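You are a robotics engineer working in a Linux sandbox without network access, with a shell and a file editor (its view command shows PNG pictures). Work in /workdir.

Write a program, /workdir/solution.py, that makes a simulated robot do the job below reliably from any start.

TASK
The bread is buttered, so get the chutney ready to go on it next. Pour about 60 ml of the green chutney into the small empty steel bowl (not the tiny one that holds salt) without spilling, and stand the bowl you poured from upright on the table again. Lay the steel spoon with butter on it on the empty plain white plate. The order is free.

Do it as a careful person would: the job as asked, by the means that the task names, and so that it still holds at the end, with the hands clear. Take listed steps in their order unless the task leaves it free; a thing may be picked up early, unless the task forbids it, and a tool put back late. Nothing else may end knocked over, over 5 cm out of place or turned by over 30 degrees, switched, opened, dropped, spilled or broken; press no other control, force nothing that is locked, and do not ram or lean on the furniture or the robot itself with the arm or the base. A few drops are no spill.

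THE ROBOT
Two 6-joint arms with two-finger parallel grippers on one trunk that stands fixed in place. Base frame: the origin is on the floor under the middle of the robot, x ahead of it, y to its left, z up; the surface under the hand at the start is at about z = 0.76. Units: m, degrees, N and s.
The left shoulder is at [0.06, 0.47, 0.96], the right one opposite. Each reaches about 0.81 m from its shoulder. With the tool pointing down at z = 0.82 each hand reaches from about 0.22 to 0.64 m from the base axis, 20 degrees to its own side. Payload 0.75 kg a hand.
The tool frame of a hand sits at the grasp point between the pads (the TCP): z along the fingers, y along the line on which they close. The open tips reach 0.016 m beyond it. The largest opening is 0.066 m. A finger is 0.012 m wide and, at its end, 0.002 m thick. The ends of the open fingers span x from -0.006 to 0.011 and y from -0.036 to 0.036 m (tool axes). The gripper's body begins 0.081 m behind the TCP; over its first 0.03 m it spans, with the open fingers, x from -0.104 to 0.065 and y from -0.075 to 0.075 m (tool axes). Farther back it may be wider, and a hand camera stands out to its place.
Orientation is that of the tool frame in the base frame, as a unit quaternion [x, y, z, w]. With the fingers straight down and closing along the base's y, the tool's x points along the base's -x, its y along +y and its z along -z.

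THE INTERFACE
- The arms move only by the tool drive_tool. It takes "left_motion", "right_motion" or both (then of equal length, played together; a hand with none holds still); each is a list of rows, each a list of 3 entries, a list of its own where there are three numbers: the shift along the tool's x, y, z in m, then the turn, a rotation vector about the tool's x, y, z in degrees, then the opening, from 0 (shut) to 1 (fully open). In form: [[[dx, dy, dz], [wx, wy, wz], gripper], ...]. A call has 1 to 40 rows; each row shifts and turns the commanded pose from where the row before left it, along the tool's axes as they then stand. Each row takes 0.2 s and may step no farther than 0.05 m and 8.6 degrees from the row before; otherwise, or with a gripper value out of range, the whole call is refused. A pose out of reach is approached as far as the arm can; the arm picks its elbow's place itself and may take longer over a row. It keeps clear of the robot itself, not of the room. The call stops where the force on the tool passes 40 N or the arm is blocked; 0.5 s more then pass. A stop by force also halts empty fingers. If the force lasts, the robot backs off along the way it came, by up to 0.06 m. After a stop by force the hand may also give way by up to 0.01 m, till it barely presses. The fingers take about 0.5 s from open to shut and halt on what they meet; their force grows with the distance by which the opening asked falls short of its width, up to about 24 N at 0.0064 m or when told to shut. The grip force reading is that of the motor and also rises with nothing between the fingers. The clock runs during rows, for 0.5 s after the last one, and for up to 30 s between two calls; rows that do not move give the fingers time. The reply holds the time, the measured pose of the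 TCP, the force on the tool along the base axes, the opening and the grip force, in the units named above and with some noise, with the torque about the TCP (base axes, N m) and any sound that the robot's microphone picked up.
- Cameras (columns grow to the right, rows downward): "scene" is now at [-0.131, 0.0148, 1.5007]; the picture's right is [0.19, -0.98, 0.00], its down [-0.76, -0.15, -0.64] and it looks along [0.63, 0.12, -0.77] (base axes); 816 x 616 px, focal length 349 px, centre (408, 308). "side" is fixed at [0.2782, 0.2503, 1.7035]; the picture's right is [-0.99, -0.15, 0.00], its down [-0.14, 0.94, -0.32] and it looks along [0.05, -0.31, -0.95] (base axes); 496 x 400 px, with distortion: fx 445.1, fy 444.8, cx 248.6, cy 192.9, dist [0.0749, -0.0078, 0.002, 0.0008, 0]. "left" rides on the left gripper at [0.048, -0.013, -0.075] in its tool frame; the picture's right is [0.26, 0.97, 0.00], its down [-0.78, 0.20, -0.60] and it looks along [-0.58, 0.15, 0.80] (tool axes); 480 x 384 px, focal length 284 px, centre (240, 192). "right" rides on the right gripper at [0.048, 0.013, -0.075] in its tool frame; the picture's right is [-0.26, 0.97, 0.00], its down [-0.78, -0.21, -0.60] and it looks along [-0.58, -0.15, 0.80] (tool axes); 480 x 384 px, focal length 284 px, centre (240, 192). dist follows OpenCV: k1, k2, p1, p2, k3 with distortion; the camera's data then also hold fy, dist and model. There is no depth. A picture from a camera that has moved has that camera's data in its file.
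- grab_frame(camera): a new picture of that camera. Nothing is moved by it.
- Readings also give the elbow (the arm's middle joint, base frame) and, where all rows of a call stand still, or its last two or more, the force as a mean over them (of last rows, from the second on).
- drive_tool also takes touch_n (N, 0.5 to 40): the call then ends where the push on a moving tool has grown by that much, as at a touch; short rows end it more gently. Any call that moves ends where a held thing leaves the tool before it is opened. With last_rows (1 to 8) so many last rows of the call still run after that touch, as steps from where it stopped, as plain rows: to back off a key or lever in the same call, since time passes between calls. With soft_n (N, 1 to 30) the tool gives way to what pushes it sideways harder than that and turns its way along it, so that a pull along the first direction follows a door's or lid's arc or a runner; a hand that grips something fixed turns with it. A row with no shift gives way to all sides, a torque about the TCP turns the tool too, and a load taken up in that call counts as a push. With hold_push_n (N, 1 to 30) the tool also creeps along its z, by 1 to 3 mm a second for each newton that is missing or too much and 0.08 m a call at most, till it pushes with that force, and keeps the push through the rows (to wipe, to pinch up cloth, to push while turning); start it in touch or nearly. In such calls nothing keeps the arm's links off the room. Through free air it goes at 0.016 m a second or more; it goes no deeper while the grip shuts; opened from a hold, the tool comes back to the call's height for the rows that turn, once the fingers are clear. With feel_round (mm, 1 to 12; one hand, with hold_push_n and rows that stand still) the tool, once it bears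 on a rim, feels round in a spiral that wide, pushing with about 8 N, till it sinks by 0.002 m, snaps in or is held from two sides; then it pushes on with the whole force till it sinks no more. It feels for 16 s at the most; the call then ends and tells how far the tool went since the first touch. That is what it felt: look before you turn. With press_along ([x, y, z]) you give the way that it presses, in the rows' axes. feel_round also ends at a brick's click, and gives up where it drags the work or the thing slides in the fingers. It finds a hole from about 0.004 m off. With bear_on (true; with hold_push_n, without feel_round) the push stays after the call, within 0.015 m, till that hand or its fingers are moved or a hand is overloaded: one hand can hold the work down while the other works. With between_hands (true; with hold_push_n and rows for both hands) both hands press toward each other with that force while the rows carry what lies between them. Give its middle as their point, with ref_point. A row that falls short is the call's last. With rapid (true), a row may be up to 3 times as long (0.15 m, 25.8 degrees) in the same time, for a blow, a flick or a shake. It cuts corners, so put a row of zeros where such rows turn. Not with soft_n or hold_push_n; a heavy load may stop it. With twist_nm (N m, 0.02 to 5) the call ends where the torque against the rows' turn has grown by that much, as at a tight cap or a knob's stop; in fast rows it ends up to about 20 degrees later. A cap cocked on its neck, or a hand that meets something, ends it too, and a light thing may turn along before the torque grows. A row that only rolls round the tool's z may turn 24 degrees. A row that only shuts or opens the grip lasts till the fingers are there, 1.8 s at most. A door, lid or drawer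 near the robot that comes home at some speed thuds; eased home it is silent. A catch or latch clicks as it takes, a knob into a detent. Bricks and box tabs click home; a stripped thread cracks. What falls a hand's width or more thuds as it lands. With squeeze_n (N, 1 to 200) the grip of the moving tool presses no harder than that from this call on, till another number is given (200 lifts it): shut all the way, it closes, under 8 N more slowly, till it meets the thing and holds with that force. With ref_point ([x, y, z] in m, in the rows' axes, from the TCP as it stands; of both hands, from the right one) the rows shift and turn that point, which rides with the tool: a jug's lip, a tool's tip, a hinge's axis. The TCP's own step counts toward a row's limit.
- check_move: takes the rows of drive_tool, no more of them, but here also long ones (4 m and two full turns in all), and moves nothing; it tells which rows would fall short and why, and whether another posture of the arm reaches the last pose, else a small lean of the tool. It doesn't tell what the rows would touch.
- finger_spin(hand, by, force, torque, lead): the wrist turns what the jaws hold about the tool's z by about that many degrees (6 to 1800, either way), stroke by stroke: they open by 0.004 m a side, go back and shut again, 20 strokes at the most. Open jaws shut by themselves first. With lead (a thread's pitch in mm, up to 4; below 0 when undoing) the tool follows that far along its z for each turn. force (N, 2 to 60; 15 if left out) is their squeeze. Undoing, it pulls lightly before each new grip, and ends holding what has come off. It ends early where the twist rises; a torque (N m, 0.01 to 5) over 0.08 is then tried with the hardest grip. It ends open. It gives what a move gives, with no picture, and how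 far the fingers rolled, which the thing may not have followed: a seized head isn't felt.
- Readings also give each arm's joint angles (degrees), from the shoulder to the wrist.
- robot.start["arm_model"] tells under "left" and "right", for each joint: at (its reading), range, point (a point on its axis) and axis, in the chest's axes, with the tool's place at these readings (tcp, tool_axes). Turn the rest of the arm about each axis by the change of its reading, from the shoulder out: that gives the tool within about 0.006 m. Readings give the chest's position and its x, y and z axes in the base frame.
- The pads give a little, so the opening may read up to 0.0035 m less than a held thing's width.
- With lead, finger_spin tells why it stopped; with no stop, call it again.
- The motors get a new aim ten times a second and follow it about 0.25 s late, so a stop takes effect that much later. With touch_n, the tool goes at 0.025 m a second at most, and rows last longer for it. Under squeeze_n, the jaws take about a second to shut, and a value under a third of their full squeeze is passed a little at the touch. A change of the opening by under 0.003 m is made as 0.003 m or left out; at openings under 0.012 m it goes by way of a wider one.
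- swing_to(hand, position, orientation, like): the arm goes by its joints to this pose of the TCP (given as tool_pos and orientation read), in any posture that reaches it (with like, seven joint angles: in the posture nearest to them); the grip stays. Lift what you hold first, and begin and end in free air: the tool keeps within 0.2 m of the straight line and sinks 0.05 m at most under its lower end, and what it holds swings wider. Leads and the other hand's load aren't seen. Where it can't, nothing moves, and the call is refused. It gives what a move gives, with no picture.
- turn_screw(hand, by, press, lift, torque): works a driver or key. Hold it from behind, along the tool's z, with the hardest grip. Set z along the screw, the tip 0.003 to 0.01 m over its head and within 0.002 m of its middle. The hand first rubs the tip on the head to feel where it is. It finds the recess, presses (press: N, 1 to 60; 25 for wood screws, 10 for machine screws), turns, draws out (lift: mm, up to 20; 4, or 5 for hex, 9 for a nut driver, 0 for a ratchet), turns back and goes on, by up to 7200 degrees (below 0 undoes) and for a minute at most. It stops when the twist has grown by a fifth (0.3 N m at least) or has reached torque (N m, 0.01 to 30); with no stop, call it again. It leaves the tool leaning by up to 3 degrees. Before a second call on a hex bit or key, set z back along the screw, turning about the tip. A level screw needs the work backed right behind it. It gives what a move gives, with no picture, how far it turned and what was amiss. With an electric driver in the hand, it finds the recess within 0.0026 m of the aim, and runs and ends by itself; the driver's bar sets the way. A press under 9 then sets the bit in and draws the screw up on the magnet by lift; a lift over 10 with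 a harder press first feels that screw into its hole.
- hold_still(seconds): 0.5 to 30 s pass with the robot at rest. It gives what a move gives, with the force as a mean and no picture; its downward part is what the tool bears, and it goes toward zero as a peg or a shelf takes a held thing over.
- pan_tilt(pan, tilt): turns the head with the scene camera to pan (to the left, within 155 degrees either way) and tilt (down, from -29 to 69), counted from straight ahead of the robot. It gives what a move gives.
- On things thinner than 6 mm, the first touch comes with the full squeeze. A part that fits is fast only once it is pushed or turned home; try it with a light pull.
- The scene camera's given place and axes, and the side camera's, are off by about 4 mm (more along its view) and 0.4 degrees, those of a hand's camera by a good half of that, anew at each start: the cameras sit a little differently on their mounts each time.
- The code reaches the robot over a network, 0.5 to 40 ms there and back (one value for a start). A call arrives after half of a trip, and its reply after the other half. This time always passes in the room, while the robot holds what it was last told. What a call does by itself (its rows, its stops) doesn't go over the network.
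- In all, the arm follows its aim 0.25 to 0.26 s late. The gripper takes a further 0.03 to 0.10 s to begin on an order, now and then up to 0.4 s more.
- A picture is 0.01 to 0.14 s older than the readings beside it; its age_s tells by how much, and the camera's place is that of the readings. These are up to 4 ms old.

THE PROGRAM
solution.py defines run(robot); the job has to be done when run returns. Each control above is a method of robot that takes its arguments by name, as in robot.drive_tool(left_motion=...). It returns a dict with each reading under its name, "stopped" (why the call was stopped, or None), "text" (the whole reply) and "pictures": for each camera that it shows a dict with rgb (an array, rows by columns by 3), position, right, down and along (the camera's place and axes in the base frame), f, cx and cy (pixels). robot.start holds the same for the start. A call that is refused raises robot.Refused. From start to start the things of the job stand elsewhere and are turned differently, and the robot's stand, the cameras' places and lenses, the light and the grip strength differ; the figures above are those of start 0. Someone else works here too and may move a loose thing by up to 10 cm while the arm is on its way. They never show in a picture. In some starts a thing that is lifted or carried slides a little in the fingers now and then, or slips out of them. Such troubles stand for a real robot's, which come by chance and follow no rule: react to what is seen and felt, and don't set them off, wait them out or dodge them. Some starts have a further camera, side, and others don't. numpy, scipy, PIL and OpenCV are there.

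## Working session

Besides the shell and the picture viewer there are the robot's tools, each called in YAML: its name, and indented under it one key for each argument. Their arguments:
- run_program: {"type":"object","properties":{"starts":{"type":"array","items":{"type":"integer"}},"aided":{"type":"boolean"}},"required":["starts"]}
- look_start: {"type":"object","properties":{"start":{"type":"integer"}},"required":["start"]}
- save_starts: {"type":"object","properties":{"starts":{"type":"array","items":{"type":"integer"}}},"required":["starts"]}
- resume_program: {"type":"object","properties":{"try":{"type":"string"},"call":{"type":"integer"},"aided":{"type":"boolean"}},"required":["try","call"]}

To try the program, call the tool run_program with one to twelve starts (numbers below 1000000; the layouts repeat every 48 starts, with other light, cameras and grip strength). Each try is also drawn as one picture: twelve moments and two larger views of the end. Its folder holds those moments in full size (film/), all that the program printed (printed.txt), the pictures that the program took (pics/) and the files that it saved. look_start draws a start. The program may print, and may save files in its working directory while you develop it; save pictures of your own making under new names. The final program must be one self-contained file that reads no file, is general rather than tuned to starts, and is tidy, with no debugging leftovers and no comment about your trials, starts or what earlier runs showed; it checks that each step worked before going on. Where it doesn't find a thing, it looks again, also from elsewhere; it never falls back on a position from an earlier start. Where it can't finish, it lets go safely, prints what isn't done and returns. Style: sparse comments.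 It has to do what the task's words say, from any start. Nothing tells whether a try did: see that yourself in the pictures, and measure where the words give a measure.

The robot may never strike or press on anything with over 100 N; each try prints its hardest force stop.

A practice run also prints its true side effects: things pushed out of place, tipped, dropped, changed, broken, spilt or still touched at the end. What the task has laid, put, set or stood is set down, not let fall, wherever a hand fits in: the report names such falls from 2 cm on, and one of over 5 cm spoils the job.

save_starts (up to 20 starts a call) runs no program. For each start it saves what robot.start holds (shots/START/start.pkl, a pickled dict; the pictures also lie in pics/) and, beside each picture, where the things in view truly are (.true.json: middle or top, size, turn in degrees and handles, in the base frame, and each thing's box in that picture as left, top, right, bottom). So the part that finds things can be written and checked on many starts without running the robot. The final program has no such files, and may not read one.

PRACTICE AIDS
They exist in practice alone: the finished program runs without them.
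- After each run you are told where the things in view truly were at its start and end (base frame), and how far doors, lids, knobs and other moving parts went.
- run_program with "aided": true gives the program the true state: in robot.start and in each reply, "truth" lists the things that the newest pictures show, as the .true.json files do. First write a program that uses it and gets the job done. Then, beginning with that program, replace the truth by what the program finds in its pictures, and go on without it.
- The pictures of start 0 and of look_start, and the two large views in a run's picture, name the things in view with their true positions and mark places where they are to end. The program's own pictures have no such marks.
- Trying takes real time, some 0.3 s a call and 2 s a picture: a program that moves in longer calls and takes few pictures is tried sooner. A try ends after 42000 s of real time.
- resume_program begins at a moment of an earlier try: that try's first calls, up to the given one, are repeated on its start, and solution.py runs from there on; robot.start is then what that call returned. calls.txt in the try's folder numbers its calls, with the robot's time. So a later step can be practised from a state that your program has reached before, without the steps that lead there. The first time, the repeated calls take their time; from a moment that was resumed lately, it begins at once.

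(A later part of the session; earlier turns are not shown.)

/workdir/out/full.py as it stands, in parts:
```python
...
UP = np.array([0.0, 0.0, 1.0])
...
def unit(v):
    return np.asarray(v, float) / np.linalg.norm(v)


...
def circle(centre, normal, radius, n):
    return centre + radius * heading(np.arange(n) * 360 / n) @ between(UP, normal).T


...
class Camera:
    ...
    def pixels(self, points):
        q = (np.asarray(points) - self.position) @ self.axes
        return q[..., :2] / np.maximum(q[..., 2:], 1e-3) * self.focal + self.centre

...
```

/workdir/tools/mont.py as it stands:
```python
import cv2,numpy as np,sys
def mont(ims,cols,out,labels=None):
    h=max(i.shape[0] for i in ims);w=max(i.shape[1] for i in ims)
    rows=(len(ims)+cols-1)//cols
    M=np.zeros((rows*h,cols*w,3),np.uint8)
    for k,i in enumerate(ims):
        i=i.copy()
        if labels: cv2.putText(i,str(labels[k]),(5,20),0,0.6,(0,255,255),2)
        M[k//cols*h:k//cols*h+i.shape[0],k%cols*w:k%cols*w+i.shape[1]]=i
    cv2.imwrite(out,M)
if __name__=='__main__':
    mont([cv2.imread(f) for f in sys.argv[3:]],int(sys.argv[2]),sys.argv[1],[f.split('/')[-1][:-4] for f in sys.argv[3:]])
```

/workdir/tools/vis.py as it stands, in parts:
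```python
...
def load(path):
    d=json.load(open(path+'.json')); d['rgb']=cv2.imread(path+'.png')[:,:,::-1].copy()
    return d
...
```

```bash
cd /workdir && sed -i "/'\.' \* 1500/d" src/p5_job.py && cat >> src/p1_base.py <<'E'


import builtins  #D
def print(*a, **k):  #D
    if __name__ == 'full': return builtins.print(*a, **k)  #D
    with open('log.txt', 'a') as f: builtins.print(*a, **k, file=f)  #D
E
grep -v "^round\|^spoon score" runs/017_start1/printed.txt | cut -c1-170 | sed -n '/chutney plan/,$p' | head -32; echo; grep -v "^round\|^spoon score" runs/017_start7/printed.txt | cut -c1-170 | sed -n '/chutney plan/,$p' | head -95
```

```text
chutney plan right -8.9 dir 150 [-4.9 -1.9 -0.8 -1.4 60. ]
   t 60.1 left 29 miss [-3.5 -4.  -1.2] q [ -24.   19.  105.  -91.   22. -153.] lead [ 0.3  0.6 -0.7  0.4 -0.7 -0.7] F 13 w 0.066
   t 61.6 left 4 miss [-5.7 -8.9 -0.4] q [ -25.   23.  106. -105.   23. -138.] lead [ 0.6  0.5  0.5 -0.7 -0.   1. ] F 6 w 0.066
bowl left 0.0388 [0.6108 0.0428 0.7969] [0.0129 0.0352 0.9993] 0.98 expected [0.6   0.028 0.796]
   t 66.5 right 21 miss [5.9 2.1 5.8] q [ 19.  18. 120.  82.  24. -94.] lead [-0.2  0.4  0.2 -1.1 -0.7  0.7] F 6 w 0.0367
bowl right 0.0495 [ 0.4758 -0.1732  0.8154] [ 0.0211 -0.0826  0.9964] 0.68 expected [ 0.458 -0.174  0.804]
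   true steel bowl of green chutney [0.464, -0.169, 0.782] tilt 0 yaw -2.0 [12.8 -8.2  5.8]
   t 68.2 right 5 miss [-2.6  7.8  1.2] q [ 18.  27. 113.  86.  30. -97.] lead [-0.5  0.2 -0.5 -1.3  0.   1.2] F 11 w 0.0367
   t 69.1 right 2 miss [ 1.5  0.7 -1.6] q [ 18.  27. 113.  86.  29. -97.] lead [-0.6 -1.4  0.4 -1.3 -0.4  0.8] F 12 w 0.0367
bowl right 0.0495 [ 0.478  -0.176   0.8117] [-0.0062  0.0012  1.    ] 0.49 expected [ 0.4768 -0.1772  0.8098]
   true steel bowl of green chutney [0.464, -0.169, 0.782] tilt 0 yaw -2.0 [13.9 -6.9  7.9]
   t 70.9 right 5 miss [1.3 0.3 1. ] q [ 20.  32. 108.  90.  27. -99.] lead [-0.1  0.1 -0.3 -0.8 -0.5  0.5] F 12 w 0.0367
   resync [ 0.  -0.   0.  -0.1  0.   0.4]
   t 73.1 right 4 miss [-1.5 -2.6 -9.3] q [ 20.  30. 108.  84.  27. -93.] lead [-0.3 -2.5  0.3 -1.3  0.   1.2] F 19 w 0.0048
   true steel bowl of green chutney [0.465, -0.172, 0.792] tilt 3 yaw -5.0 [11.3 -6.6 10.6]
   t 78.9 right 26 miss [ 1.4 -4.9 -6.6] q [32. 55. 50. 17. 32. -4.] lead [ 0.2 -0.2 -0.6 -0.8  0.2  0.6] F 29 w 0.0048
   t 82.2 right 13 miss [-0.1  0.8 -6.5] q [ 39.  65.  33. -20.  30.  19.] lead [ 0.1 -1.   1.2 -0.6 -0.8  0.3] F 3 w 0.0048
TILT 22 dip 0.9 [0.1 1.  0.6] held 0.36 [ 6.4 24.  -4.3] 24.0 turned 2.5
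   true tilt 26 lip [  9.8 -13.5  49.1] seen lip [ 2.5 -9.4 45.5] wanted [-3.8 13.8 58.1]
   ML 0.0
the right arm was stopped: stopped in row 3 (right hand): the force on the tool passed its limit at 40 N (the readings are from after the stop); the commanded pose is now
the right arm was stopped: stopped in row 3 (right hand): the force on the tool passed its limit at 40 N (the readings are from after the stop); the commanded pose is now
the right arm was stopped: stopped in row 3 (right hand): the force on the tool passed its limit at 40 N (the readings are from after the stop); the commanded pose is now
   resync [ 0.   0.   0.   0.5  0.4 -0.5]
   t 94.2 right 9 miss [-1.7 -1.5  3.6] q [ 37.  49.  57. -19.  25.  19.] lead [-0.1 -2.  -0.6  1.3  1.  -1.2] F 25 w 0.0334
the right arm was stopped: stopped in row 3 (right hand): the force on the tool passed its limit at 40 N (the readings are from after the stop); the commanded pose is now
   resync [-0.3  0.   0.   0.1  0.   0. ]
   t 102.2 left 28 miss [-0.3  2.   1.7] q [  1. -25. 112.  -1.  90.   2.] lead [-0.6 -0.7  0.6  1.3 -0.1 -1. ] F 12 w 0.066
   resync [ 0.2  0.7 -0.4  0.   0.7  0. ]
   t 110.3 right 37 miss [-5.1  3.6  1.5] q [ -1. -27. 113.   2.  89.  -2.] lead [ 0.5  1.2 -1.4 -1.   1.   0.9] F 5 w 0.066
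   true steel bowl of green chutney [0.668, -0.028, 0.782] tilt 0 yaw -29.0 [-6. -4. 22.]
   true small steel dip bowl [0.591, 0.064, 0.778] tilt 0 yaw -41.0 [-5. -6. 18.]

chutney plan right -3.0 dir 135 [-0.1 -0.8 -0.8 -1.4 13. ]
   t 60.5 left 31 miss [-6.8 -5.1  1.3] q [ -35.   36.   86. -118.   28. -100.] lead [ 0.5  0.9 -0.8 -0.4 -0.6 -0.1] F 17 w 0.0661
   resync [0.3 0.  0.  0.  0.  0. ]
   t 61.9 left 4 miss [-9.1 -9.3  0.1] q [ -36.   41.   86. -126.   31.  -93.] lead [ 0.5  1.   0.1 -0.1  0.1  0.4] F 7 w 0.0661
bowl left 0.0388 [ 0.5858 -0.1216  0.8064] [-0.0388  0.036   0.9986] 0.92 expected [ 0.556 -0.134  0.796]
   t 67.9 right 26 miss [-1.7  4.5 -0.9] q [   9.   16.  109.   22.   57. -140.] lead [-0.2  0.6 -0.9 -0.3  0.1  0. ] F 15 w 0.036
bowl right 0.0495 [ 0.4706 -0.2938  0.8007] [-0.0349  0.0253  0.9991] 0.75 expected [ 0.464 -0.296  0.804]
   true steel bowl of green chutney [0.472, -0.294, 0.782] tilt 0 yaw -70.0 [-3.8  1.9 -3.3]
   t 69.6 right 5 miss [3.1 0.9 0.6] q [  12.   21.  109.   21.   51. -138.] lead [-0.2  0.2  0.3 -0.9 -0.4  0.4] F 6 w 0.036
bowl right 0.0495 [ 0.4685 -0.2913  0.801 ] [-0.0019 -0.0035  1.    ] 0.77 expected [ 0.4682 -0.2921  0.8007]
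   true steel bowl of green chutney [0.472, -0.294, 0.782] tilt 0 yaw -70.0 [-3.6  2.5 -3.2]
   t 71.3 right 5 miss [1.3 1.  1.5] q [  14.   24.  111.   24.   44. -140.] lead [-0.2  0.4  0.2 -0.6 -0.  -0. ] F 8 w 0.036
   t 73.6 right 4 miss [-5.5  2.  -8.1] q [  14.   23.  110.   22.   48. -138.] lead [-0.3 -2.  -0.9 -0.7  0.5  0.5] F 12 w 0.0034
   true steel bowl of green chutney [0.463, -0.29, 0.795] tilt 1 yaw -67.0 [-0.6  1.1 -3.5]
   t 78.0 right 19 miss [-0.4 -2.2 -3.3] q [  21.   37.   74.   17.   66. -121.] lead [-0.1  0.2 -1.1 -0.4  0.6  0.2] F 23 w 0.0034
   t 81.2 right 13 miss [-0.2 -0.3 -2.2] q [  30.   43.   61.   -6.   64. -106.] lead [ 0.   0.1  0.  -0.8  0.3  0.3] F 7 w 0.0034
TILT 22 dip 0.94 [ 0.2 -0.8 -0.4] held 0.26 [13.4  7.7  3.7] 22.4 turned 9.2
   true tilt 22 lip [-15.4 -26.6  56.9] seen lip [-13.7 -19.7  57.6] wanted [-5.3 14.1 58.1]
   ML 0.0
   t 84.0 right 5 miss [-1.  -0.   0.5] q [ 34.  43.  62. -18.  62. -98.] lead [-0.1  0.2 -0.1 -0.6  0.1 -0.1] F 6 w 0.0034
TILT 31 dip 0.92 [ 0.1 -0.2  0. ] held 0.32 [19.8  6.2 -0. ] 30.1 turned 1.1
   true tilt 31 lip [-12.7  -9.   51.4] seen lip [-15.4 -10.8  50.2] wanted [-6.6  7.1 49.7]
   ML 0.0
   t 87.7 right 9 miss [-0.5 -0.5 -2.6] q [ 37.  45.  62. -29.  62. -91.] lead [-0.1 -0.  -0.1 -0.6  0.  -0.2] F 7 w 0.0034
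TILT 40 dip 0.94 [-0.   0.6  0.5] held 0.33 [20.2 -1.7 -4.1] 42.7 turned 2.8
   true tilt 40 lip [-15.8 -14.7  39. ] seen lip [-24.7 -12.1  32.1] wanted [-8.   0.  41.7]
   ML 0.0
   t 90.2 right 3 miss [ 0.7  1.  -1.8] q [ 38.  45.  63. -33.  61. -89.] lead [-0.2 -0.3  0.  -0.3  0.2 -0.1] F 2 w 0.0034
TILT 43.0 dip 0.93 [-0.1  0.7  0.6] held 0.35 [20.1 -0.4 -3.6] 45.3 turned 2.2
   true tilt 44 lip [-15.6 -15.6  36.4] seen lip [-23.4 -14.   31.6] wanted [-8.   0.  39.1]
   ML 0.0
   t 94.6 right 3 miss [-1.2 -0.6 -1.2] q [ 39.  45.  64. -36.  62. -86.] lead [-0.2 -0.1  0.2 -0.8  0.1  0. ] F 8 w 0.0034
TILT 46.0 dip 0.94 [-0.1  0.3  0.7] held 0.0 [0. 0. 0.] 45.8 turned 0.0
   true tilt 46 lip [-16.3 -14.7  33.7] seen lip [-7.6  1.4 33.7] wanted [-8.   0.  36.5]
   ML 0.0
   t 98.9 right 3 miss [ 0.6 -0.4  1.2] q [ 41.  45.  65. -40.  62. -83.] lead [-0.1  0.1  0.2 -0.5  0.1  0.3] F 6 w 0.0034
TILT 49.0 dip 0.93 [-0.1  0.6  0.9] held 0.0 [0. 0. 0.] 49.3 turned 0.0
   true tilt 50 lip [-17.8 -15.6  33.2] seen lip [-8.4  0.4 33.5] wanted [-8.   0.  33.9]
   ML 0.0
   t 103.2 right 3 miss [ 0.2  0.9 -0.9] q [ 42.  46.  65. -43.  62. -80.] lead [-0.1 -0.1  0.5 -0.9  0.1  0.3] F 3 w 0.0034
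TILT 52.0 dip 0.78 [0.2 0.8 0.7] held 0.31 [11.  12.9 -4.8] 64.5 turned 17.7
   true tilt 53 lip [-19.2  -3.8  28.7] seen lip [-15.7 -11.8  19.6] wanted [-8.   0.  31.8]
level strength 0.044 depth 0.0196 slope 0 seen 1.0
   ML 32.908943423824624
   t 107.2 right 1 miss [-0.7 -0.8 -1.4] q [ 42.  46.  65. -44.  62. -80.] lead [-0.2 -2.7  0.2 -0.6 -0.1  0.1] F 10 w 0.0034
TILT 52.0 dip 0.77 [0.2 3.8 2.8] held 0.33 [12.9  8.9 -4.4] 62.5 turned 14.6
   true tilt 53 lip [-19.5  -4.8  30.7] seen lip [-19.5 -10.   22.2] wanted [-8.   0.  31.8]
level strength 0.062 depth 0.0228 slope -6 seen 1.0
   ML 21.928877981184485
   t 111.5 right 3 miss [ 0.3 -0.1 -0. ] q [ 43.  46.  66. -47.  63. -78.] lead [-0.   0.   0.5 -0.8  0.2  0.3] F 3 w 0.0034
TILT 55.0 dip 0.77 [0.3 4.6 3.1] held 0.38 [14.6  8.6 -4. ] 64.7 turned 12.6
   true tilt 56 lip [-19.7  -6.9  27.3] seen lip [-19.8 -12.1  19.7] wanted [-8.  0. 30.]
level strength 0.07 depth 0.0188 slope -6 seen 0.99
   ML 35.7392510695182
   t 115.5 right 1 miss [-0.1 -0.2 -1.6] q [ 43.  45.  68. -48.  63. -77.] lead [-0.1 -2.8  0.6 -0.5  0.1  0. ] F 28 w 0.0034
TILT 55.0 dip 0.83 [0.2 3.4 2.5] held 0.25 [-22.6 119.1  60.4] 73.7 turned 35.8
   true tilt 56 lip [-21.4  17.3  32.3] seen lip [ 75.6 -59.3  83. ] wanted [-8.  0. 30.]
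level strength 0.101 depth 0.0192 slope -6 seen 1.0
   ML 34.319817065159846
   t 119.8 right 3 miss [-1.2 -0.7  0.4] q [ 44.  45.  68. -51.  63. -75.] lead [-0.2  0.3  0.2 -0.5  0.2 -0. ] F 4 w 0.0034
TILT 57.6 dip 0.84 [0.1 4.  2.8] held 0.24 [-14.2  97.6  49.7] 69.7 turned 29.5
   true tilt 59 lip [-20.3  14.4  29.9] seen lip [ 60.  -48.   72.4] wanted [-8.   0.  28.4]
level strength 0.132 depth 0.0152 slope -6 seen 0.99
   ML 48.896001219447314
   t 123.8 right 1 miss [1.5 1.5 2.6] q [ 44.  45.  68. -51.  64. -75.] lead [-0.4  0.2 -0.7 -0.2  0.1 -0.3] F 22 w 0.0034
TILT 57.6 dip 0.82 [0.  2.2 1.7] held 0.33 [ 0.8 23.7  6.9] 71.8 turned 20.3
   true tilt 59 lip [-16.2   0.8  33.9] seen lip [ -3.7 -15.2  33.1] wanted [-8.   0.  28.4]
level strength 0.176 depth 0.0152 slope -6 seen 1.0
   ML 48.896001219447314
   t 127.7 right 1 miss [0.2 0.8 0.5] q [ 44.  45.  68. -51.  64. -74.] lead [-0.1  0.2  0.4 -0.8  0.2 -0. ] F 6 w 0.0034
TILT 58.6 dip 0.79 [0.  1.  0.8] held 0.27 [-18.1 107.6  55.6] 71.1 turned 32.0
   true tilt 60 lip [-21.1  13.8  30.1] seen lip [ 69.  -54.7  78.4] wanted [-8.   0.  27.8]
level strength 0.215 depth 0.0148 slope -6 seen 0.99
   ML 50.39443464896026
   t 131.8 right 1 miss [ 0.2 -0.4  0.2] q [ 45.  45.  69. -53.  64. -73.] lead [-0.1  0.4  0.1 -0.7  0.5 -0. ] F 6 w 0.0034
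TILT 59.6 dip 0.8 [-0.1  0.6  0.6] held 0.23 [-31.  155.4  84.1] 77.8 turned 41.0
   true tilt 61 lip [-25.6  20.   27.4] seen lip [106.7 -79.3 103.3] wanted [-8.   0.  27.2]
level strength 0.234 depth 0.0136 slope -6 seen 0.98
   ML 54.92166174574866
   t 135.7 right 1 miss [-1.1 -1.1 -0.7] q [ 45.  46.  68. -53.  64. -73.] lead [-0.2  0.4 -0.9 -0.2  0.3 -0.3] F 24 w 0.0034
TILT 59.6 dip 0.83 [-0.1  3.3  2.5] held 0.31 [ 5.5 11.4  0.4] 69.8 turned 16.0
   true tilt 60 lip [-15.4   1.6  30.1] seen lip [-12.5  -7.8  24. ] wanted [-8.   0.  27.2]
level strength 0.233 depth 0.0128 slope -6 seen 1.0
   ML 57.95406484890008
   t 141.6 right 11 miss [ 0.5 -0.7  4. ] q [ 37.  42.  65. -27.  61. -93.] lead [-0.3 -2.  -1.4 -0.1  0.8 -0.2] F 11 w 0.0034
level strength 0.251 depth 0.0128 slope -6 seen 1.0
AFTER 57.95406484890008
   t 155.8 right 35 miss [-0.4  3.5  0.8] q [  14.   23.  111.   24.   46. -140.] lead [-0.5  0.5  0.  -1.   0.4  0.5] F 7 w 0.0034
   t 156.5 right 1 miss [3.6 1.7 0.3] q [  14.   23.  110.   23.   47. -140.] lead [-0.5  0.1 -0.7 -1.   0.7  0.7] F 17 w 0.0034
   t 163.2 right 9 miss [-1.1 -1.8  3.8] q [  12.   16.  107.   21.   56. -137.] lead [-0.1 -1.  -0.7 -1.3 -0.   1.1] F 10 w 0.0335
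   t 165.0 left 6 miss [ 2.3  1.8 -7.7] q [ -36.   37.   85. -119.   28. -101.] lead [ 0.4 -1.8 -0.7  0.7 -0.2 -0.5] F 9 w 0.0661
   resync [-0.7  0.   0.   0.4  0.  -0.4]
   t 171.8 left 31 miss [-0.8  3.7  1.9] q [  2. -25. 112.  -1.  90.   2.] lead [-0.5 -0.6  0.1  1.3  0.2 -1.2] F 15 w 0.0661
   t 177.5 right 26 miss [ 0.6 -3.5  3.7] q [ -1. -25. 112.  -0.  90.  -0.] lead [ 0.6 -0.5  0.5 -1.2 -0.1  1.2] F 13 w 0.0661
   true steel bowl of green chutney [0.476, -0.291, 0.782] tilt 0 yaw -67.0 [-8. -1. 22.]
```

```bash
cd /workdir && cat > tools/logs.py <<'E'
import sys,glob,pickle; sys.path[:0]=['/workdir/tools','/workdir/out']
from full import *; import full; full.VERBOSE=False
from mont import mont
def frames(run):
    return pickle.load(open(glob.glob(f'/workdir/runs/{run}/log.pkl')[0],'rb'))
def cam(d):
    return Camera(dict(position=d['position'],right=d['axes'][:,0],down=d['axes'][:,1],along=d['axes'][:,2],f=d['f'],cx=d['c'][0]+.5,cy=d['c'][1]+.5,rgb=d['rgb']))
def upright(d,size=(400,400),zoom=2.0,up=0.035):
    """homography to a camera that looks at the dip with world up on top"""
    c=cam(d); z=unit(d['dip']+up*UP-c.position); x=unit(np.cross(z,UP)); y=np.cross(z,x)
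    f=c.focal*zoom*np.linalg.norm(d['dip']-c.position)/.28
    u,v=np.meshgrid(np.arange(size[0])-size[0]/2,np.arange(size[1])-size[1]/2)
    uv=c.pixels(c.position+z+u[...,None]/f*x+v[...,None]/f*y).astype(np.float32)
    im=cv2.remap(d['rgb'][:,:,::-1].copy(),uv,None,cv2.INTER_CUBIC)
    def draw(P,col):
        q=(np.asarray(P)-c.position)@np.array([x,y,z]).T
        for p in q[:,:2]/q[:,2:]*f+np.array(size)/2: cv2.circle(im,tuple(np.round(p*4).astype(int)),3,col,-1,cv2.LINE_AA,2)
    return im,draw
if __name__=='__main__':
    ims=[];names=[]
    for run in sys.argv[1:]:
        L=frames(run)
        for i in np.linspace(0,len(L)-1,6).round().astype(int):
            im,draw=upright(L[i],(320,400),2.0,.05); ims.append(im); names.append(f"{run} {i} t{L[i]['tilt']:.0f}")
    mont(ims,6,'/workdir/out/a.png',names)
E
python tools/logs.py 017_start7 017_start6; grep "TILT\|true tilt\| ML\|AFTER" runs/017_start6/printed.txt | paste - - - | cut -c1-220 | sed 's/  */ /g'
```

```text
TILT 22 dip 0.97 [-1.5 -1.6 -0.6] held 0.47 [9.8 5.7 0.7] 18.7 turned 5.4	 true tilt 19 lip [-7.7 10.9 66.7] seen lip [-11.3 13.4 64.3] wanted [-7.2 14.4 58.1]	 ML 0.0
TILT 31 dip 0.97 [-1.4 -2.3 -1. ] held 0.38 [-2.5 24. 12.4] 38.5 turned 8.1	 true tilt 30 lip [-0.9 5.6 50.3] seen lip [ 8.1 -4.7 55.5] wanted [-7.6 7.2 49.7]	 ML 0.0
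TILT 40 dip 0.96 [-1.3 -3.9 -2. ] held 0.39 [-2.5 11. 8.3] 44.1 turned 5.0	 true tilt 34 lip [-16.8 13.5 38.6] seen lip [-1.5 -3.7 48.3] wanted [-8. 0. 41.7]	 ML 0.0
TILT 43.0 dip 0.97 [-1.3 -4.3 -2.4] held 0.42 [-1.8 10.7 6.3] 44.4 turned 3.6	 true tilt 34 lip [-22.5 19.7 33.6] seen lip [ 0.8 -4.2 48.6] wanted [-8. 0. 39.1]	 ML 0.0
TILT 46.0 dip 0.97 [-1.3 -2.4 -1. ] held 0.48 [ 6.6 -34.1 -18.8] 38.0 turned 9.8	 true tilt 37 lip [-27.7 10. 24.8] seen lip [-33.2 14.2 21.6] wanted [-8. 0. 36.5]	 ML 0.0
TILT 49.0 dip 0.97 [-1.2 -3.9 -2. ] held 0.42 [ 2.9 -23.2 -11.7] 42.2 turned 8.6	 true tilt 40 lip [-16.3 6.8 26. ] seen lip [-22.1 10.6 22.8] wanted [-8. 0. 33.9]	 ML 0.0
TILT 52.0 dip 0.95 [-1.3 -4.4 -2.3] held 0.35 [ 1.3 -14.9 -6.9] 45.1 turned 9.7	 true tilt 43 lip [-10.2 3.5 27.3] seen lip [-15. 7.3 25.6] wanted [-8. 0. 31.8]	 ML 0.0
TILT 55.0 dip 0.94 [-1.2 -4. -2.2] held 0.39 [ 1.2 -14.1 -7.1] 45.3 turned 10.7	 true tilt 46 lip [-9.5 3.2 27.7] seen lip [-11.8 5.7 28. ] wanted [-8. 0. 30.]	 ML 0.0
TILT 58.0 dip 0.97 [-1.2 -4.1 -2.3] held 0.38 [ 1.1 -10.8 -4.7] 50.0 turned 9.8	 true tilt 49 lip [-9.3 2.3 25.1] seen lip [-11.3 4.9 25.1] wanted [-8. 0. 28.2]	 ML 0.0
TILT 61.0 dip 0.97 [-1.3 -3.2 -1.9] held 0.35 [-7.5 31.1 17.6] 61.4 turned 7.8	 true tilt 52 lip [-6.5 11.7 25.5] seen lip [ 18.8 -13.2 44.4] wanted [-8. 0. 26.8]	 ML 0.0
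TILT 64.0 dip 0.93 [-1.4 -2.6 -1.4] held 0.37 [-0.6 -3.1 -2.4] 53.1 turned 11.0	 true tilt 55 lip [-6.7 3.1 24.1] seen lip [-1.7 1.1 27.4] wanted [-8. 0. 26.]	 ML 0.0
TILT 67.0 dip 0.86 [-1.4 -3. -1.9] held 0.28 [ 0.8 1.3 -3.5] 50.7 turned 16.9	 true tilt 58 lip [-8.2 7.8 21.7] seen lip [ 5. 1.3 27.8] wanted [-8. 0. 25.2]	 ML 0.0
TILT 70.0 dip 0.82 [-1.3 -3.2 -2. ] held 0.3 [ 2.2 -3.3 -6.2] 45.9 turned 24.4	 true tilt 61 lip [-7. 5.5 21.4] seen lip [ 7.3 1.9 28.5] wanted [-8. 0. 24.5]	 ML 23.27174602212722
TILT 73.0 dip 0.83 [-1.4 -2.2 -1.4] held 0.28 [ 0.7 2.3 -1. ] 56.8 turned 16.8	 true tilt 64 lip [-8.8 6.4 22.2] seen lip [ 4.9 -1.3 29. ] wanted [-8. 0. 24.3]	 ML 37.167329256928625
TILT 73.0 dip 0.85 [-1.4 -2.1 -1.2] held 0.28 [-6.5 39.2 19.8] 64.4 turned 16.2	 true tilt 64 lip [-9.4 13.3 24.2] seen lip [ 30.2 -19.1 48.8] wanted [-8. 0. 24.3]	 ML 37.167329256928625
TILT 75.2 dip 0.86 [-1.4 -1.7 -1. ] held 0.23 [-16.8 96.3 53.9] 73.3 turned 24.9	 true tilt 66 lip [-12.1 19.4 24.7] seen lip [ 72.8 -52. 82.3] wanted [-8. 0. 24.8]	 ML 37.167329256928625
TILT 77.5 dip 0.8 [-1.4 -2.9 -2.1] held 0.3 [-0.4 15.4 7.2] 62.9 turned 17.2	 true tilt 68 lip [-7.5 14. 18.3] seen lip [15. -3.7 32. ] wanted [-8. 0. 25.4]	 ML 37.167329256928625
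TILT 79.7 dip 0.91 [-1.5 -1.6 -1.1] held 0.34 [-1.7 20.1 9.8] 65.7 turned 17.3	 true tilt 70 lip [-8.3 11.1 24. ] seen lip [18.5 -9.5 40. ] wanted [-8. 0. 26.]	 ML 45.91833342484361
TILT 79.7 dip 0.84 [-1.5 -2. -1.2] held 0.28 [-2.6 24.5 12.5] 66.9 turned 17.1	 true tilt 70 lip [-8.4 11.9 22. ] seen lip [ 21.6 -11.4 39.7] wanted [-8. 0. 26.]	 ML 47.404315030648064
TILT 80.7 dip 0.88 [-1.5 -1.3 -0.7] held 0.28 [-6.9 49.4 26.5] 70.7 turned 19.7	 true tilt 71 lip [-9.4 14.8 25.4] seen lip [ 40.1 -25.7 55.7] wanted [-8. 0. 26.3]	 ML 48.896001219447314
TILT 81.7 dip 0.87 [-1.5 -1.7 -1. ] held 0.26 [-8.7 57. 31.1] 73.0 turned 20.6	 true tilt 72 lip [-9.6 17.3 23.7] seen lip [ 44.8 -28.9 58.3] wanted [-8. 0. 26.5]	 ML 48.896001219447314
TILT 82.7 dip 0.87 [-1.5 -1.2 -0.6] held 0.28 [-4. 33.8 17.7] 70.5 turned 18.4	 true tilt 73 lip [-7.3 12.2 24.1] seen lip [ 29.3 -17.7 46.8] wanted [-8. 0. 26.8]	 ML 47.404315030648064
TILT 83.7 dip 0.9 [-1.5 -1. -0.5] held 0.29 [-8. 52.7 28.5] 74.4 turned 19.9	 true tilt 74 lip [-8.6 14.3 25.5] seen lip [ 42.5 -28.5 57.8] wanted [-8. 0. 27.]	 ML 48.896001219447314
TILT 84.7 dip 0.9 [-1.5 -0.7 -0.4] held 0.28 [-7.3 51.6 28.8] 73.8 turned 20.4	 true tilt 75 lip [-9.3 14. 24.9] seen lip [ 42.2 -27.7 57.7] wanted [-8. 0. 27.3]	 ML 48.896001219447314
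TILT 85.7 dip 0.93 [-1.5 -0.7 -0.3] held 0.31 [-7.3 52.6 29.4] 74.9 turned 20.4	 true tilt 76 lip [-8.5 13.6 26.3] seen lip [ 44.1 -28.8 59.7] wanted [-8. 0. 27.6]	 ML 48.896001219447314
TILT 86.7 dip 0.88 [-1.6 -0.7 -0.2] held 0.28 [-9.8 64.8 37.2] 77.6 turned 21.8	 true tilt 77 lip [-9.7 16. 24.7] seen lip [ 52.3 -35. 64.9] wanted [-8. 0. 27.8]	 ML 53.4094488659837
TILT 86.7 dip 0.97 [-1.7 -0.5 -0.2] held 0.28 [-11.9 74.1 40.6] 80.3 turned 21.7	 true tilt 77 lip [-9.2 15.8 28.7] seen lip [ 58.4 -41. 71.9] wanted [-8. 0. 27.8]	 ML 56.43725575113483
AFTER 59.47334700543533		
```

View /workdir/out/a.png

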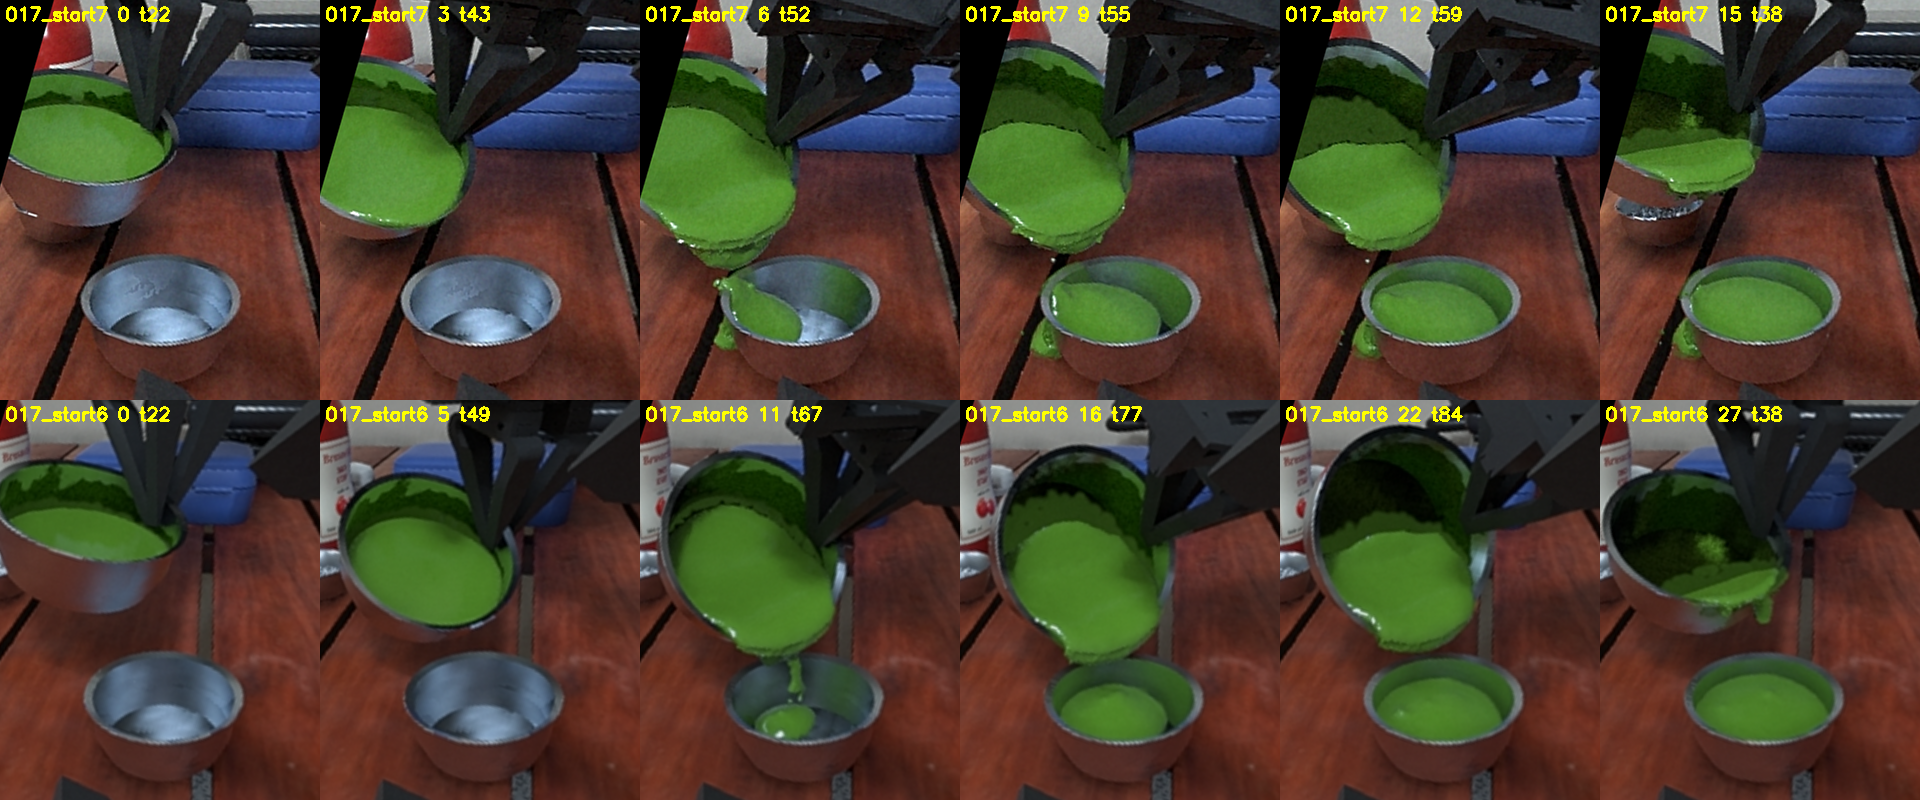

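```bash
cd /workdir && wc -l src/*.py && cat src/p1_base.py
```

```text
   16 src/e10.py
   23 src/e11.py
   31 src/e2.py
   45 src/e3.py
   50 src/e4.py
   13 src/e5.py
   17 src/e6.py
   23 src/e7.py
   32 src/e8.py
   29 src/e9.py
   94 src/lib0.py
   17 src/lib1.py
  202 src/p1_base.py
  246 src/p2_sight.py
  143 src/p3_arm.py
  244 src/p4_plan.py
  240 src/p5_job.py
 1465 total
"""Lay the butter spoon on the white plate and pour about 60 ml of chutney into the empty steel bowl."""
import itertools
from types import SimpleNamespace

import cv2
import numpy as np
from scipy.ndimage import distance_transform_edt, map_coordinates
from scipy.optimize import least_squares
from scipy.spatial.transform import Rotation

UP = np.array([0.0, 0.0, 1.0])
FLAT = np.array([1.0, 1.0, 0.0])
TABLE = 0.76
HANDS = ("right", "left")
SIDE = {"right": 1, "left": -1}
OTHER = {"right": "left", "left": "right"}

# Round things: outer radius, height of the rim, depth of the inner floor.
SOURCE = SimpleNamespace(radius=0.0495, height=0.044, floor=0.038)
DIP = SimpleNamespace(radius=0.0388, height=0.036, floor=0.030)
PLATE = SimpleNamespace(radius=0.0993, height=0.020)
# Both bowls' wall: share of the radius against share of the height below the rim.
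WALL = ([0, 0.05, 0.2, 0.39, 0.45, 0.64, 0.83, 1], [0.95, 0.915, 0.907, 0.895, 0.885, 0.84, 0.763, 0.66])
WANTED_ML = 60.0
VERBOSE, TRUTH = True, {}  #D
np.set_printoptions(precision=4, suppress=True, linewidth=200)  #D


class Setback(Exception):
    """A step did not work; the scene has to be looked at again."""


# ---------------------------------------------------------------- geometry

def unit(v):
    return np.asarray(v, float) / np.linalg.norm(v)


def turn(axis, degrees):
    K, a = np.cross(np.eye(3), unit(axis)), np.radians(degrees)[..., None, None]
    return np.eye(3) + np.sin(a) * K + (1 - np.cos(a)) * (K @ K)


def yaw(degrees):
    return turn(UP, degrees)


def nod(degrees):
    return turn([0, 1, 0], degrees)


def rotvec(R):
    return Rotation.from_matrix(R).as_rotvec()


def heading(degrees):
    a = np.radians(degrees)
    return np.stack([np.cos(a), np.sin(a), 0 * a], -1)


def azimuth(v):
    return np.degrees(np.arctan2(v[..., 1], v[..., 0]))


def wrap(degrees):
    return (degrees + 180) % 360 - 180


def apart(a, b):
    return float(np.hypot(a[0] - b[0], a[1] - b[1]))


def at_height(p, z):
    return np.array([p[0], p[1], z])


def between(a, b):
    """The least rotation that takes direction a to direction b."""
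    w = np.cross(a, b)
    return turn(w, np.degrees(np.arctan2(np.linalg.norm(w), a @ b))) if np.linalg.norm(w) > 1e-9 else np.eye(3)


def frame(p, R):
    T = np.zeros(np.broadcast_shapes(np.shape(p)[:-1], np.shape(R)[:-2]) + (4, 4))
    T[..., :3, :3], T[..., :3, 3], T[..., 3, 3] = R, p, 1
    return T


def shifted(T, v):
    return frame(T[..., :3, 3] + v, T[..., :3, :3])


def withdrawn(T, distance):
    return shifted(T, -distance * T[..., :3, 2])


def place(T, points):
    return np.asarray(points) @ np.swapaxes(T[..., :3, :3], -1, -2) + T[..., None, :3, 3]


def gap(A, B):
    """Distance and angle between two poses."""
    return np.linalg.norm(B[:3, 3] - A[:3, 3]), np.degrees(np.linalg.norm(rotvec(A[:3, :3].T @ B[:3, :3])))


def line(A, B, step=0.025, degrees=6.0):
    """Poses from A (left out) to B."""
    far, angle = gap(A, B)
    n = int(max(1, np.ceil(far / step), np.ceil(angle / degrees)))
    s = np.arange(1, n + 1)[:, None] / n
    R = A[:3, :3] @ Rotation.from_rotvec(s * rotvec(A[:3, :3].T @ B[:3, :3])).as_matrix()
    return frame(A[:3, 3] + s * (B[:3, 3] - A[:3, 3]), R)


def polyline(poses, step=0.025, degrees=6.0):
    return np.concatenate([line(a, b, step, degrees) for a, b in zip(poses, poses[1:])])


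def fingers_down(direction, pitch):
    """Tool axes with the fingers swung by pitch from straight down toward the given azimuth."""
    return yaw(direction) @ nod(180 - np.asarray(pitch, float))


def wall_radius(bowl, depth):
    return bowl.radius * np.interp(np.asarray(depth) / bowl.height, *WALL)


def volume_ml(bowl, depth):
    """Content of a bowl that is filled to this depth below its rim."""
    d = np.linspace(min(depth, bowl.floor), bowl.floor, 40)
    return float(np.mean(np.pi * wall_radius(bowl, d) ** 2) * (d[-1] - d[0]) * 1e6)


# ---------------------------------------------------------------- arms

UPPER_ARM, FOREARM, HAND_LENGTH, ELBOW_KINK = 0.3059, 0.300, 0.200, 11.31
# Balls that cover the hand behind its fingertips: x, y, z, radius in tool axes.
HAND_BALLS = np.array(
    [[0, y, -0.1, 0.026] for y in (-0.056, -0.028, 0, 0.028, 0.056)]
    + [[0.004, y, -0.058, 0.022] for y in (-0.032, 0.032)]
    + [[0.052, 0, -0.088, 0.018], [-0.045, 0, -0.125, 0.026], [-0.082, 0, -0.108, 0.032],
       [0, 0, -0.14, 0.036], [0, 0, -0.195, 0.04]])
FINGER_BALLS = np.array([[0.002, y, z, 0.014] for y in (-0.03, 0, 0.03) for z in (0.003, -0.025)])


class Kinematics:
    """Joints are waist, shoulder, elbow, forearm roll, wrist bend and hand roll, in degrees."""

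    def __init__(self, hand, start):
        self.side = SIDE[hand]
        self.shoulder = np.array(start["arm_model"][hand]["point"][1]) + start["chest position"]
        picture, R = start["pictures"][hand], Rotation.from_quat(start[hand + "_orientation"]).as_matrix()
        self.lens = (np.array(picture["position"]) - start[hand + "_tool_pos"]) @ R
        self.lens_axes = R.T @ np.transpose([picture[k] for k in ("right", "down", "along")])
        self.field = 0.92 * np.array([picture["cx"], picture["cy"]]) / picture["f"]

    def elbow(self, q):
        return self.shoulder + UPPER_ARM * (yaw(q[..., 0]) @ nod(q[..., 1] + ELBOW_KINK))[..., 2]

    def forward(self, q):
        F = yaw(q[..., 0]) @ nod(q[..., 1] + q[..., 2])
        R = F @ yaw(q[..., 3]) @ nod(q[..., 4]) @ yaw(q[..., 5])
        return frame(self.elbow(q) + FOREARM * F[..., 2] + HAND_LENGTH * R[..., 2], R)

    def inverse(self, T):
        """Joint angles with the wrist bent forward; the elbow is straight where T is out of reach."""
        w = T[..., :3, 3] - HAND_LENGTH * T[..., :3, 2] - self.shoulder
        bend = np.arccos(np.clip(((w ** 2).sum(-1) - UPPER_ARM ** 2 - FOREARM ** 2) / (2 * UPPER_ARM * FOREARM), -1, 1))
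        upper = np.degrees(np.arctan2(np.hypot(w[..., 0], w[..., 1]), w[..., 2])
                           - np.arctan2(FOREARM * np.sin(bend), UPPER_ARM + FOREARM * np.cos(bend)))
        bend = np.degrees(bend)
        M = np.swapaxes(yaw(azimuth(w)) @ nod(upper + bend), -1, -2) @ T[..., :3, :3]
        wrist = np.degrees([np.arctan2(M[..., 1, 2], M[..., 0, 2]), np.arccos(np.clip(M[..., 2, 2], -1, 1)),
                            np.arctan2(M[..., 2, 1], -M[..., 2, 0])])
        return np.stack([azimuth(w), upper - ELBOW_KINK, bend + ELBOW_KINK, *wrist], -1)

    def ease(self, T):
        """Degrees to spare in the tightest joint. A nearly straight elbow or wrist counts as a limit."""
        q = self.inverse(T)
        return np.min([120 - abs(q[..., 0]), 69 - q[..., 1], q[..., 1] + 60, (q[..., 2] - 40) / 2, 170 - q[..., 2],
                       165 - abs(q[..., 3]), q[..., 4] - 8, 120 - q[..., 4], 165 - abs(q[..., 5])], 0)

    def balls(self, T, fingers=False):
        """Centres and radii of the balls that cover hand and forearm."""
        own = np.vstack([HAND_BALLS, FINGER_BALLS]) if fingers else HAND_BALLS
        wrist = (T[..., :3, 3] - HAND_LENGTH * T[..., :3, 2])[..., None, :]
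        along = np.array([[0.15], [0.32], [0.5], [0.7], [1.0]])
        forearm = wrist + along * (self.elbow(self.inverse(T))[..., None, :] - wrist)
        return np.concatenate([place(T, own[:, :3]), forearm], -2), np.r_[own[:, 3], np.full(len(along), 0.04)]

    def sees(self, T, points):
        """Whether the points are in the hand camera's picture and clear of the open fingers."""
        rays = (points - T[..., None, :3, 3]) @ T[..., :3, :3] - self.lens
        crossing = self.lens + rays * self.lens[0] / np.maximum(-rays[..., :1], 1e-6)
        ahead = rays @ self.lens_axes
        return (abs(ahead[..., :2]) < self.field * ahead[..., 2:]).all(-1) & ((crossing[..., 2] > 0.024) | (abs(crossing[..., 1]) < 0.026))


import builtins  #D
def print(*a, **k):  #D
    if __name__ == 'full': return builtins.print(*a, **k)  #D
    with open('log.txt', 'a') as f: builtins.print(*a, **k, file=f)  #D
```

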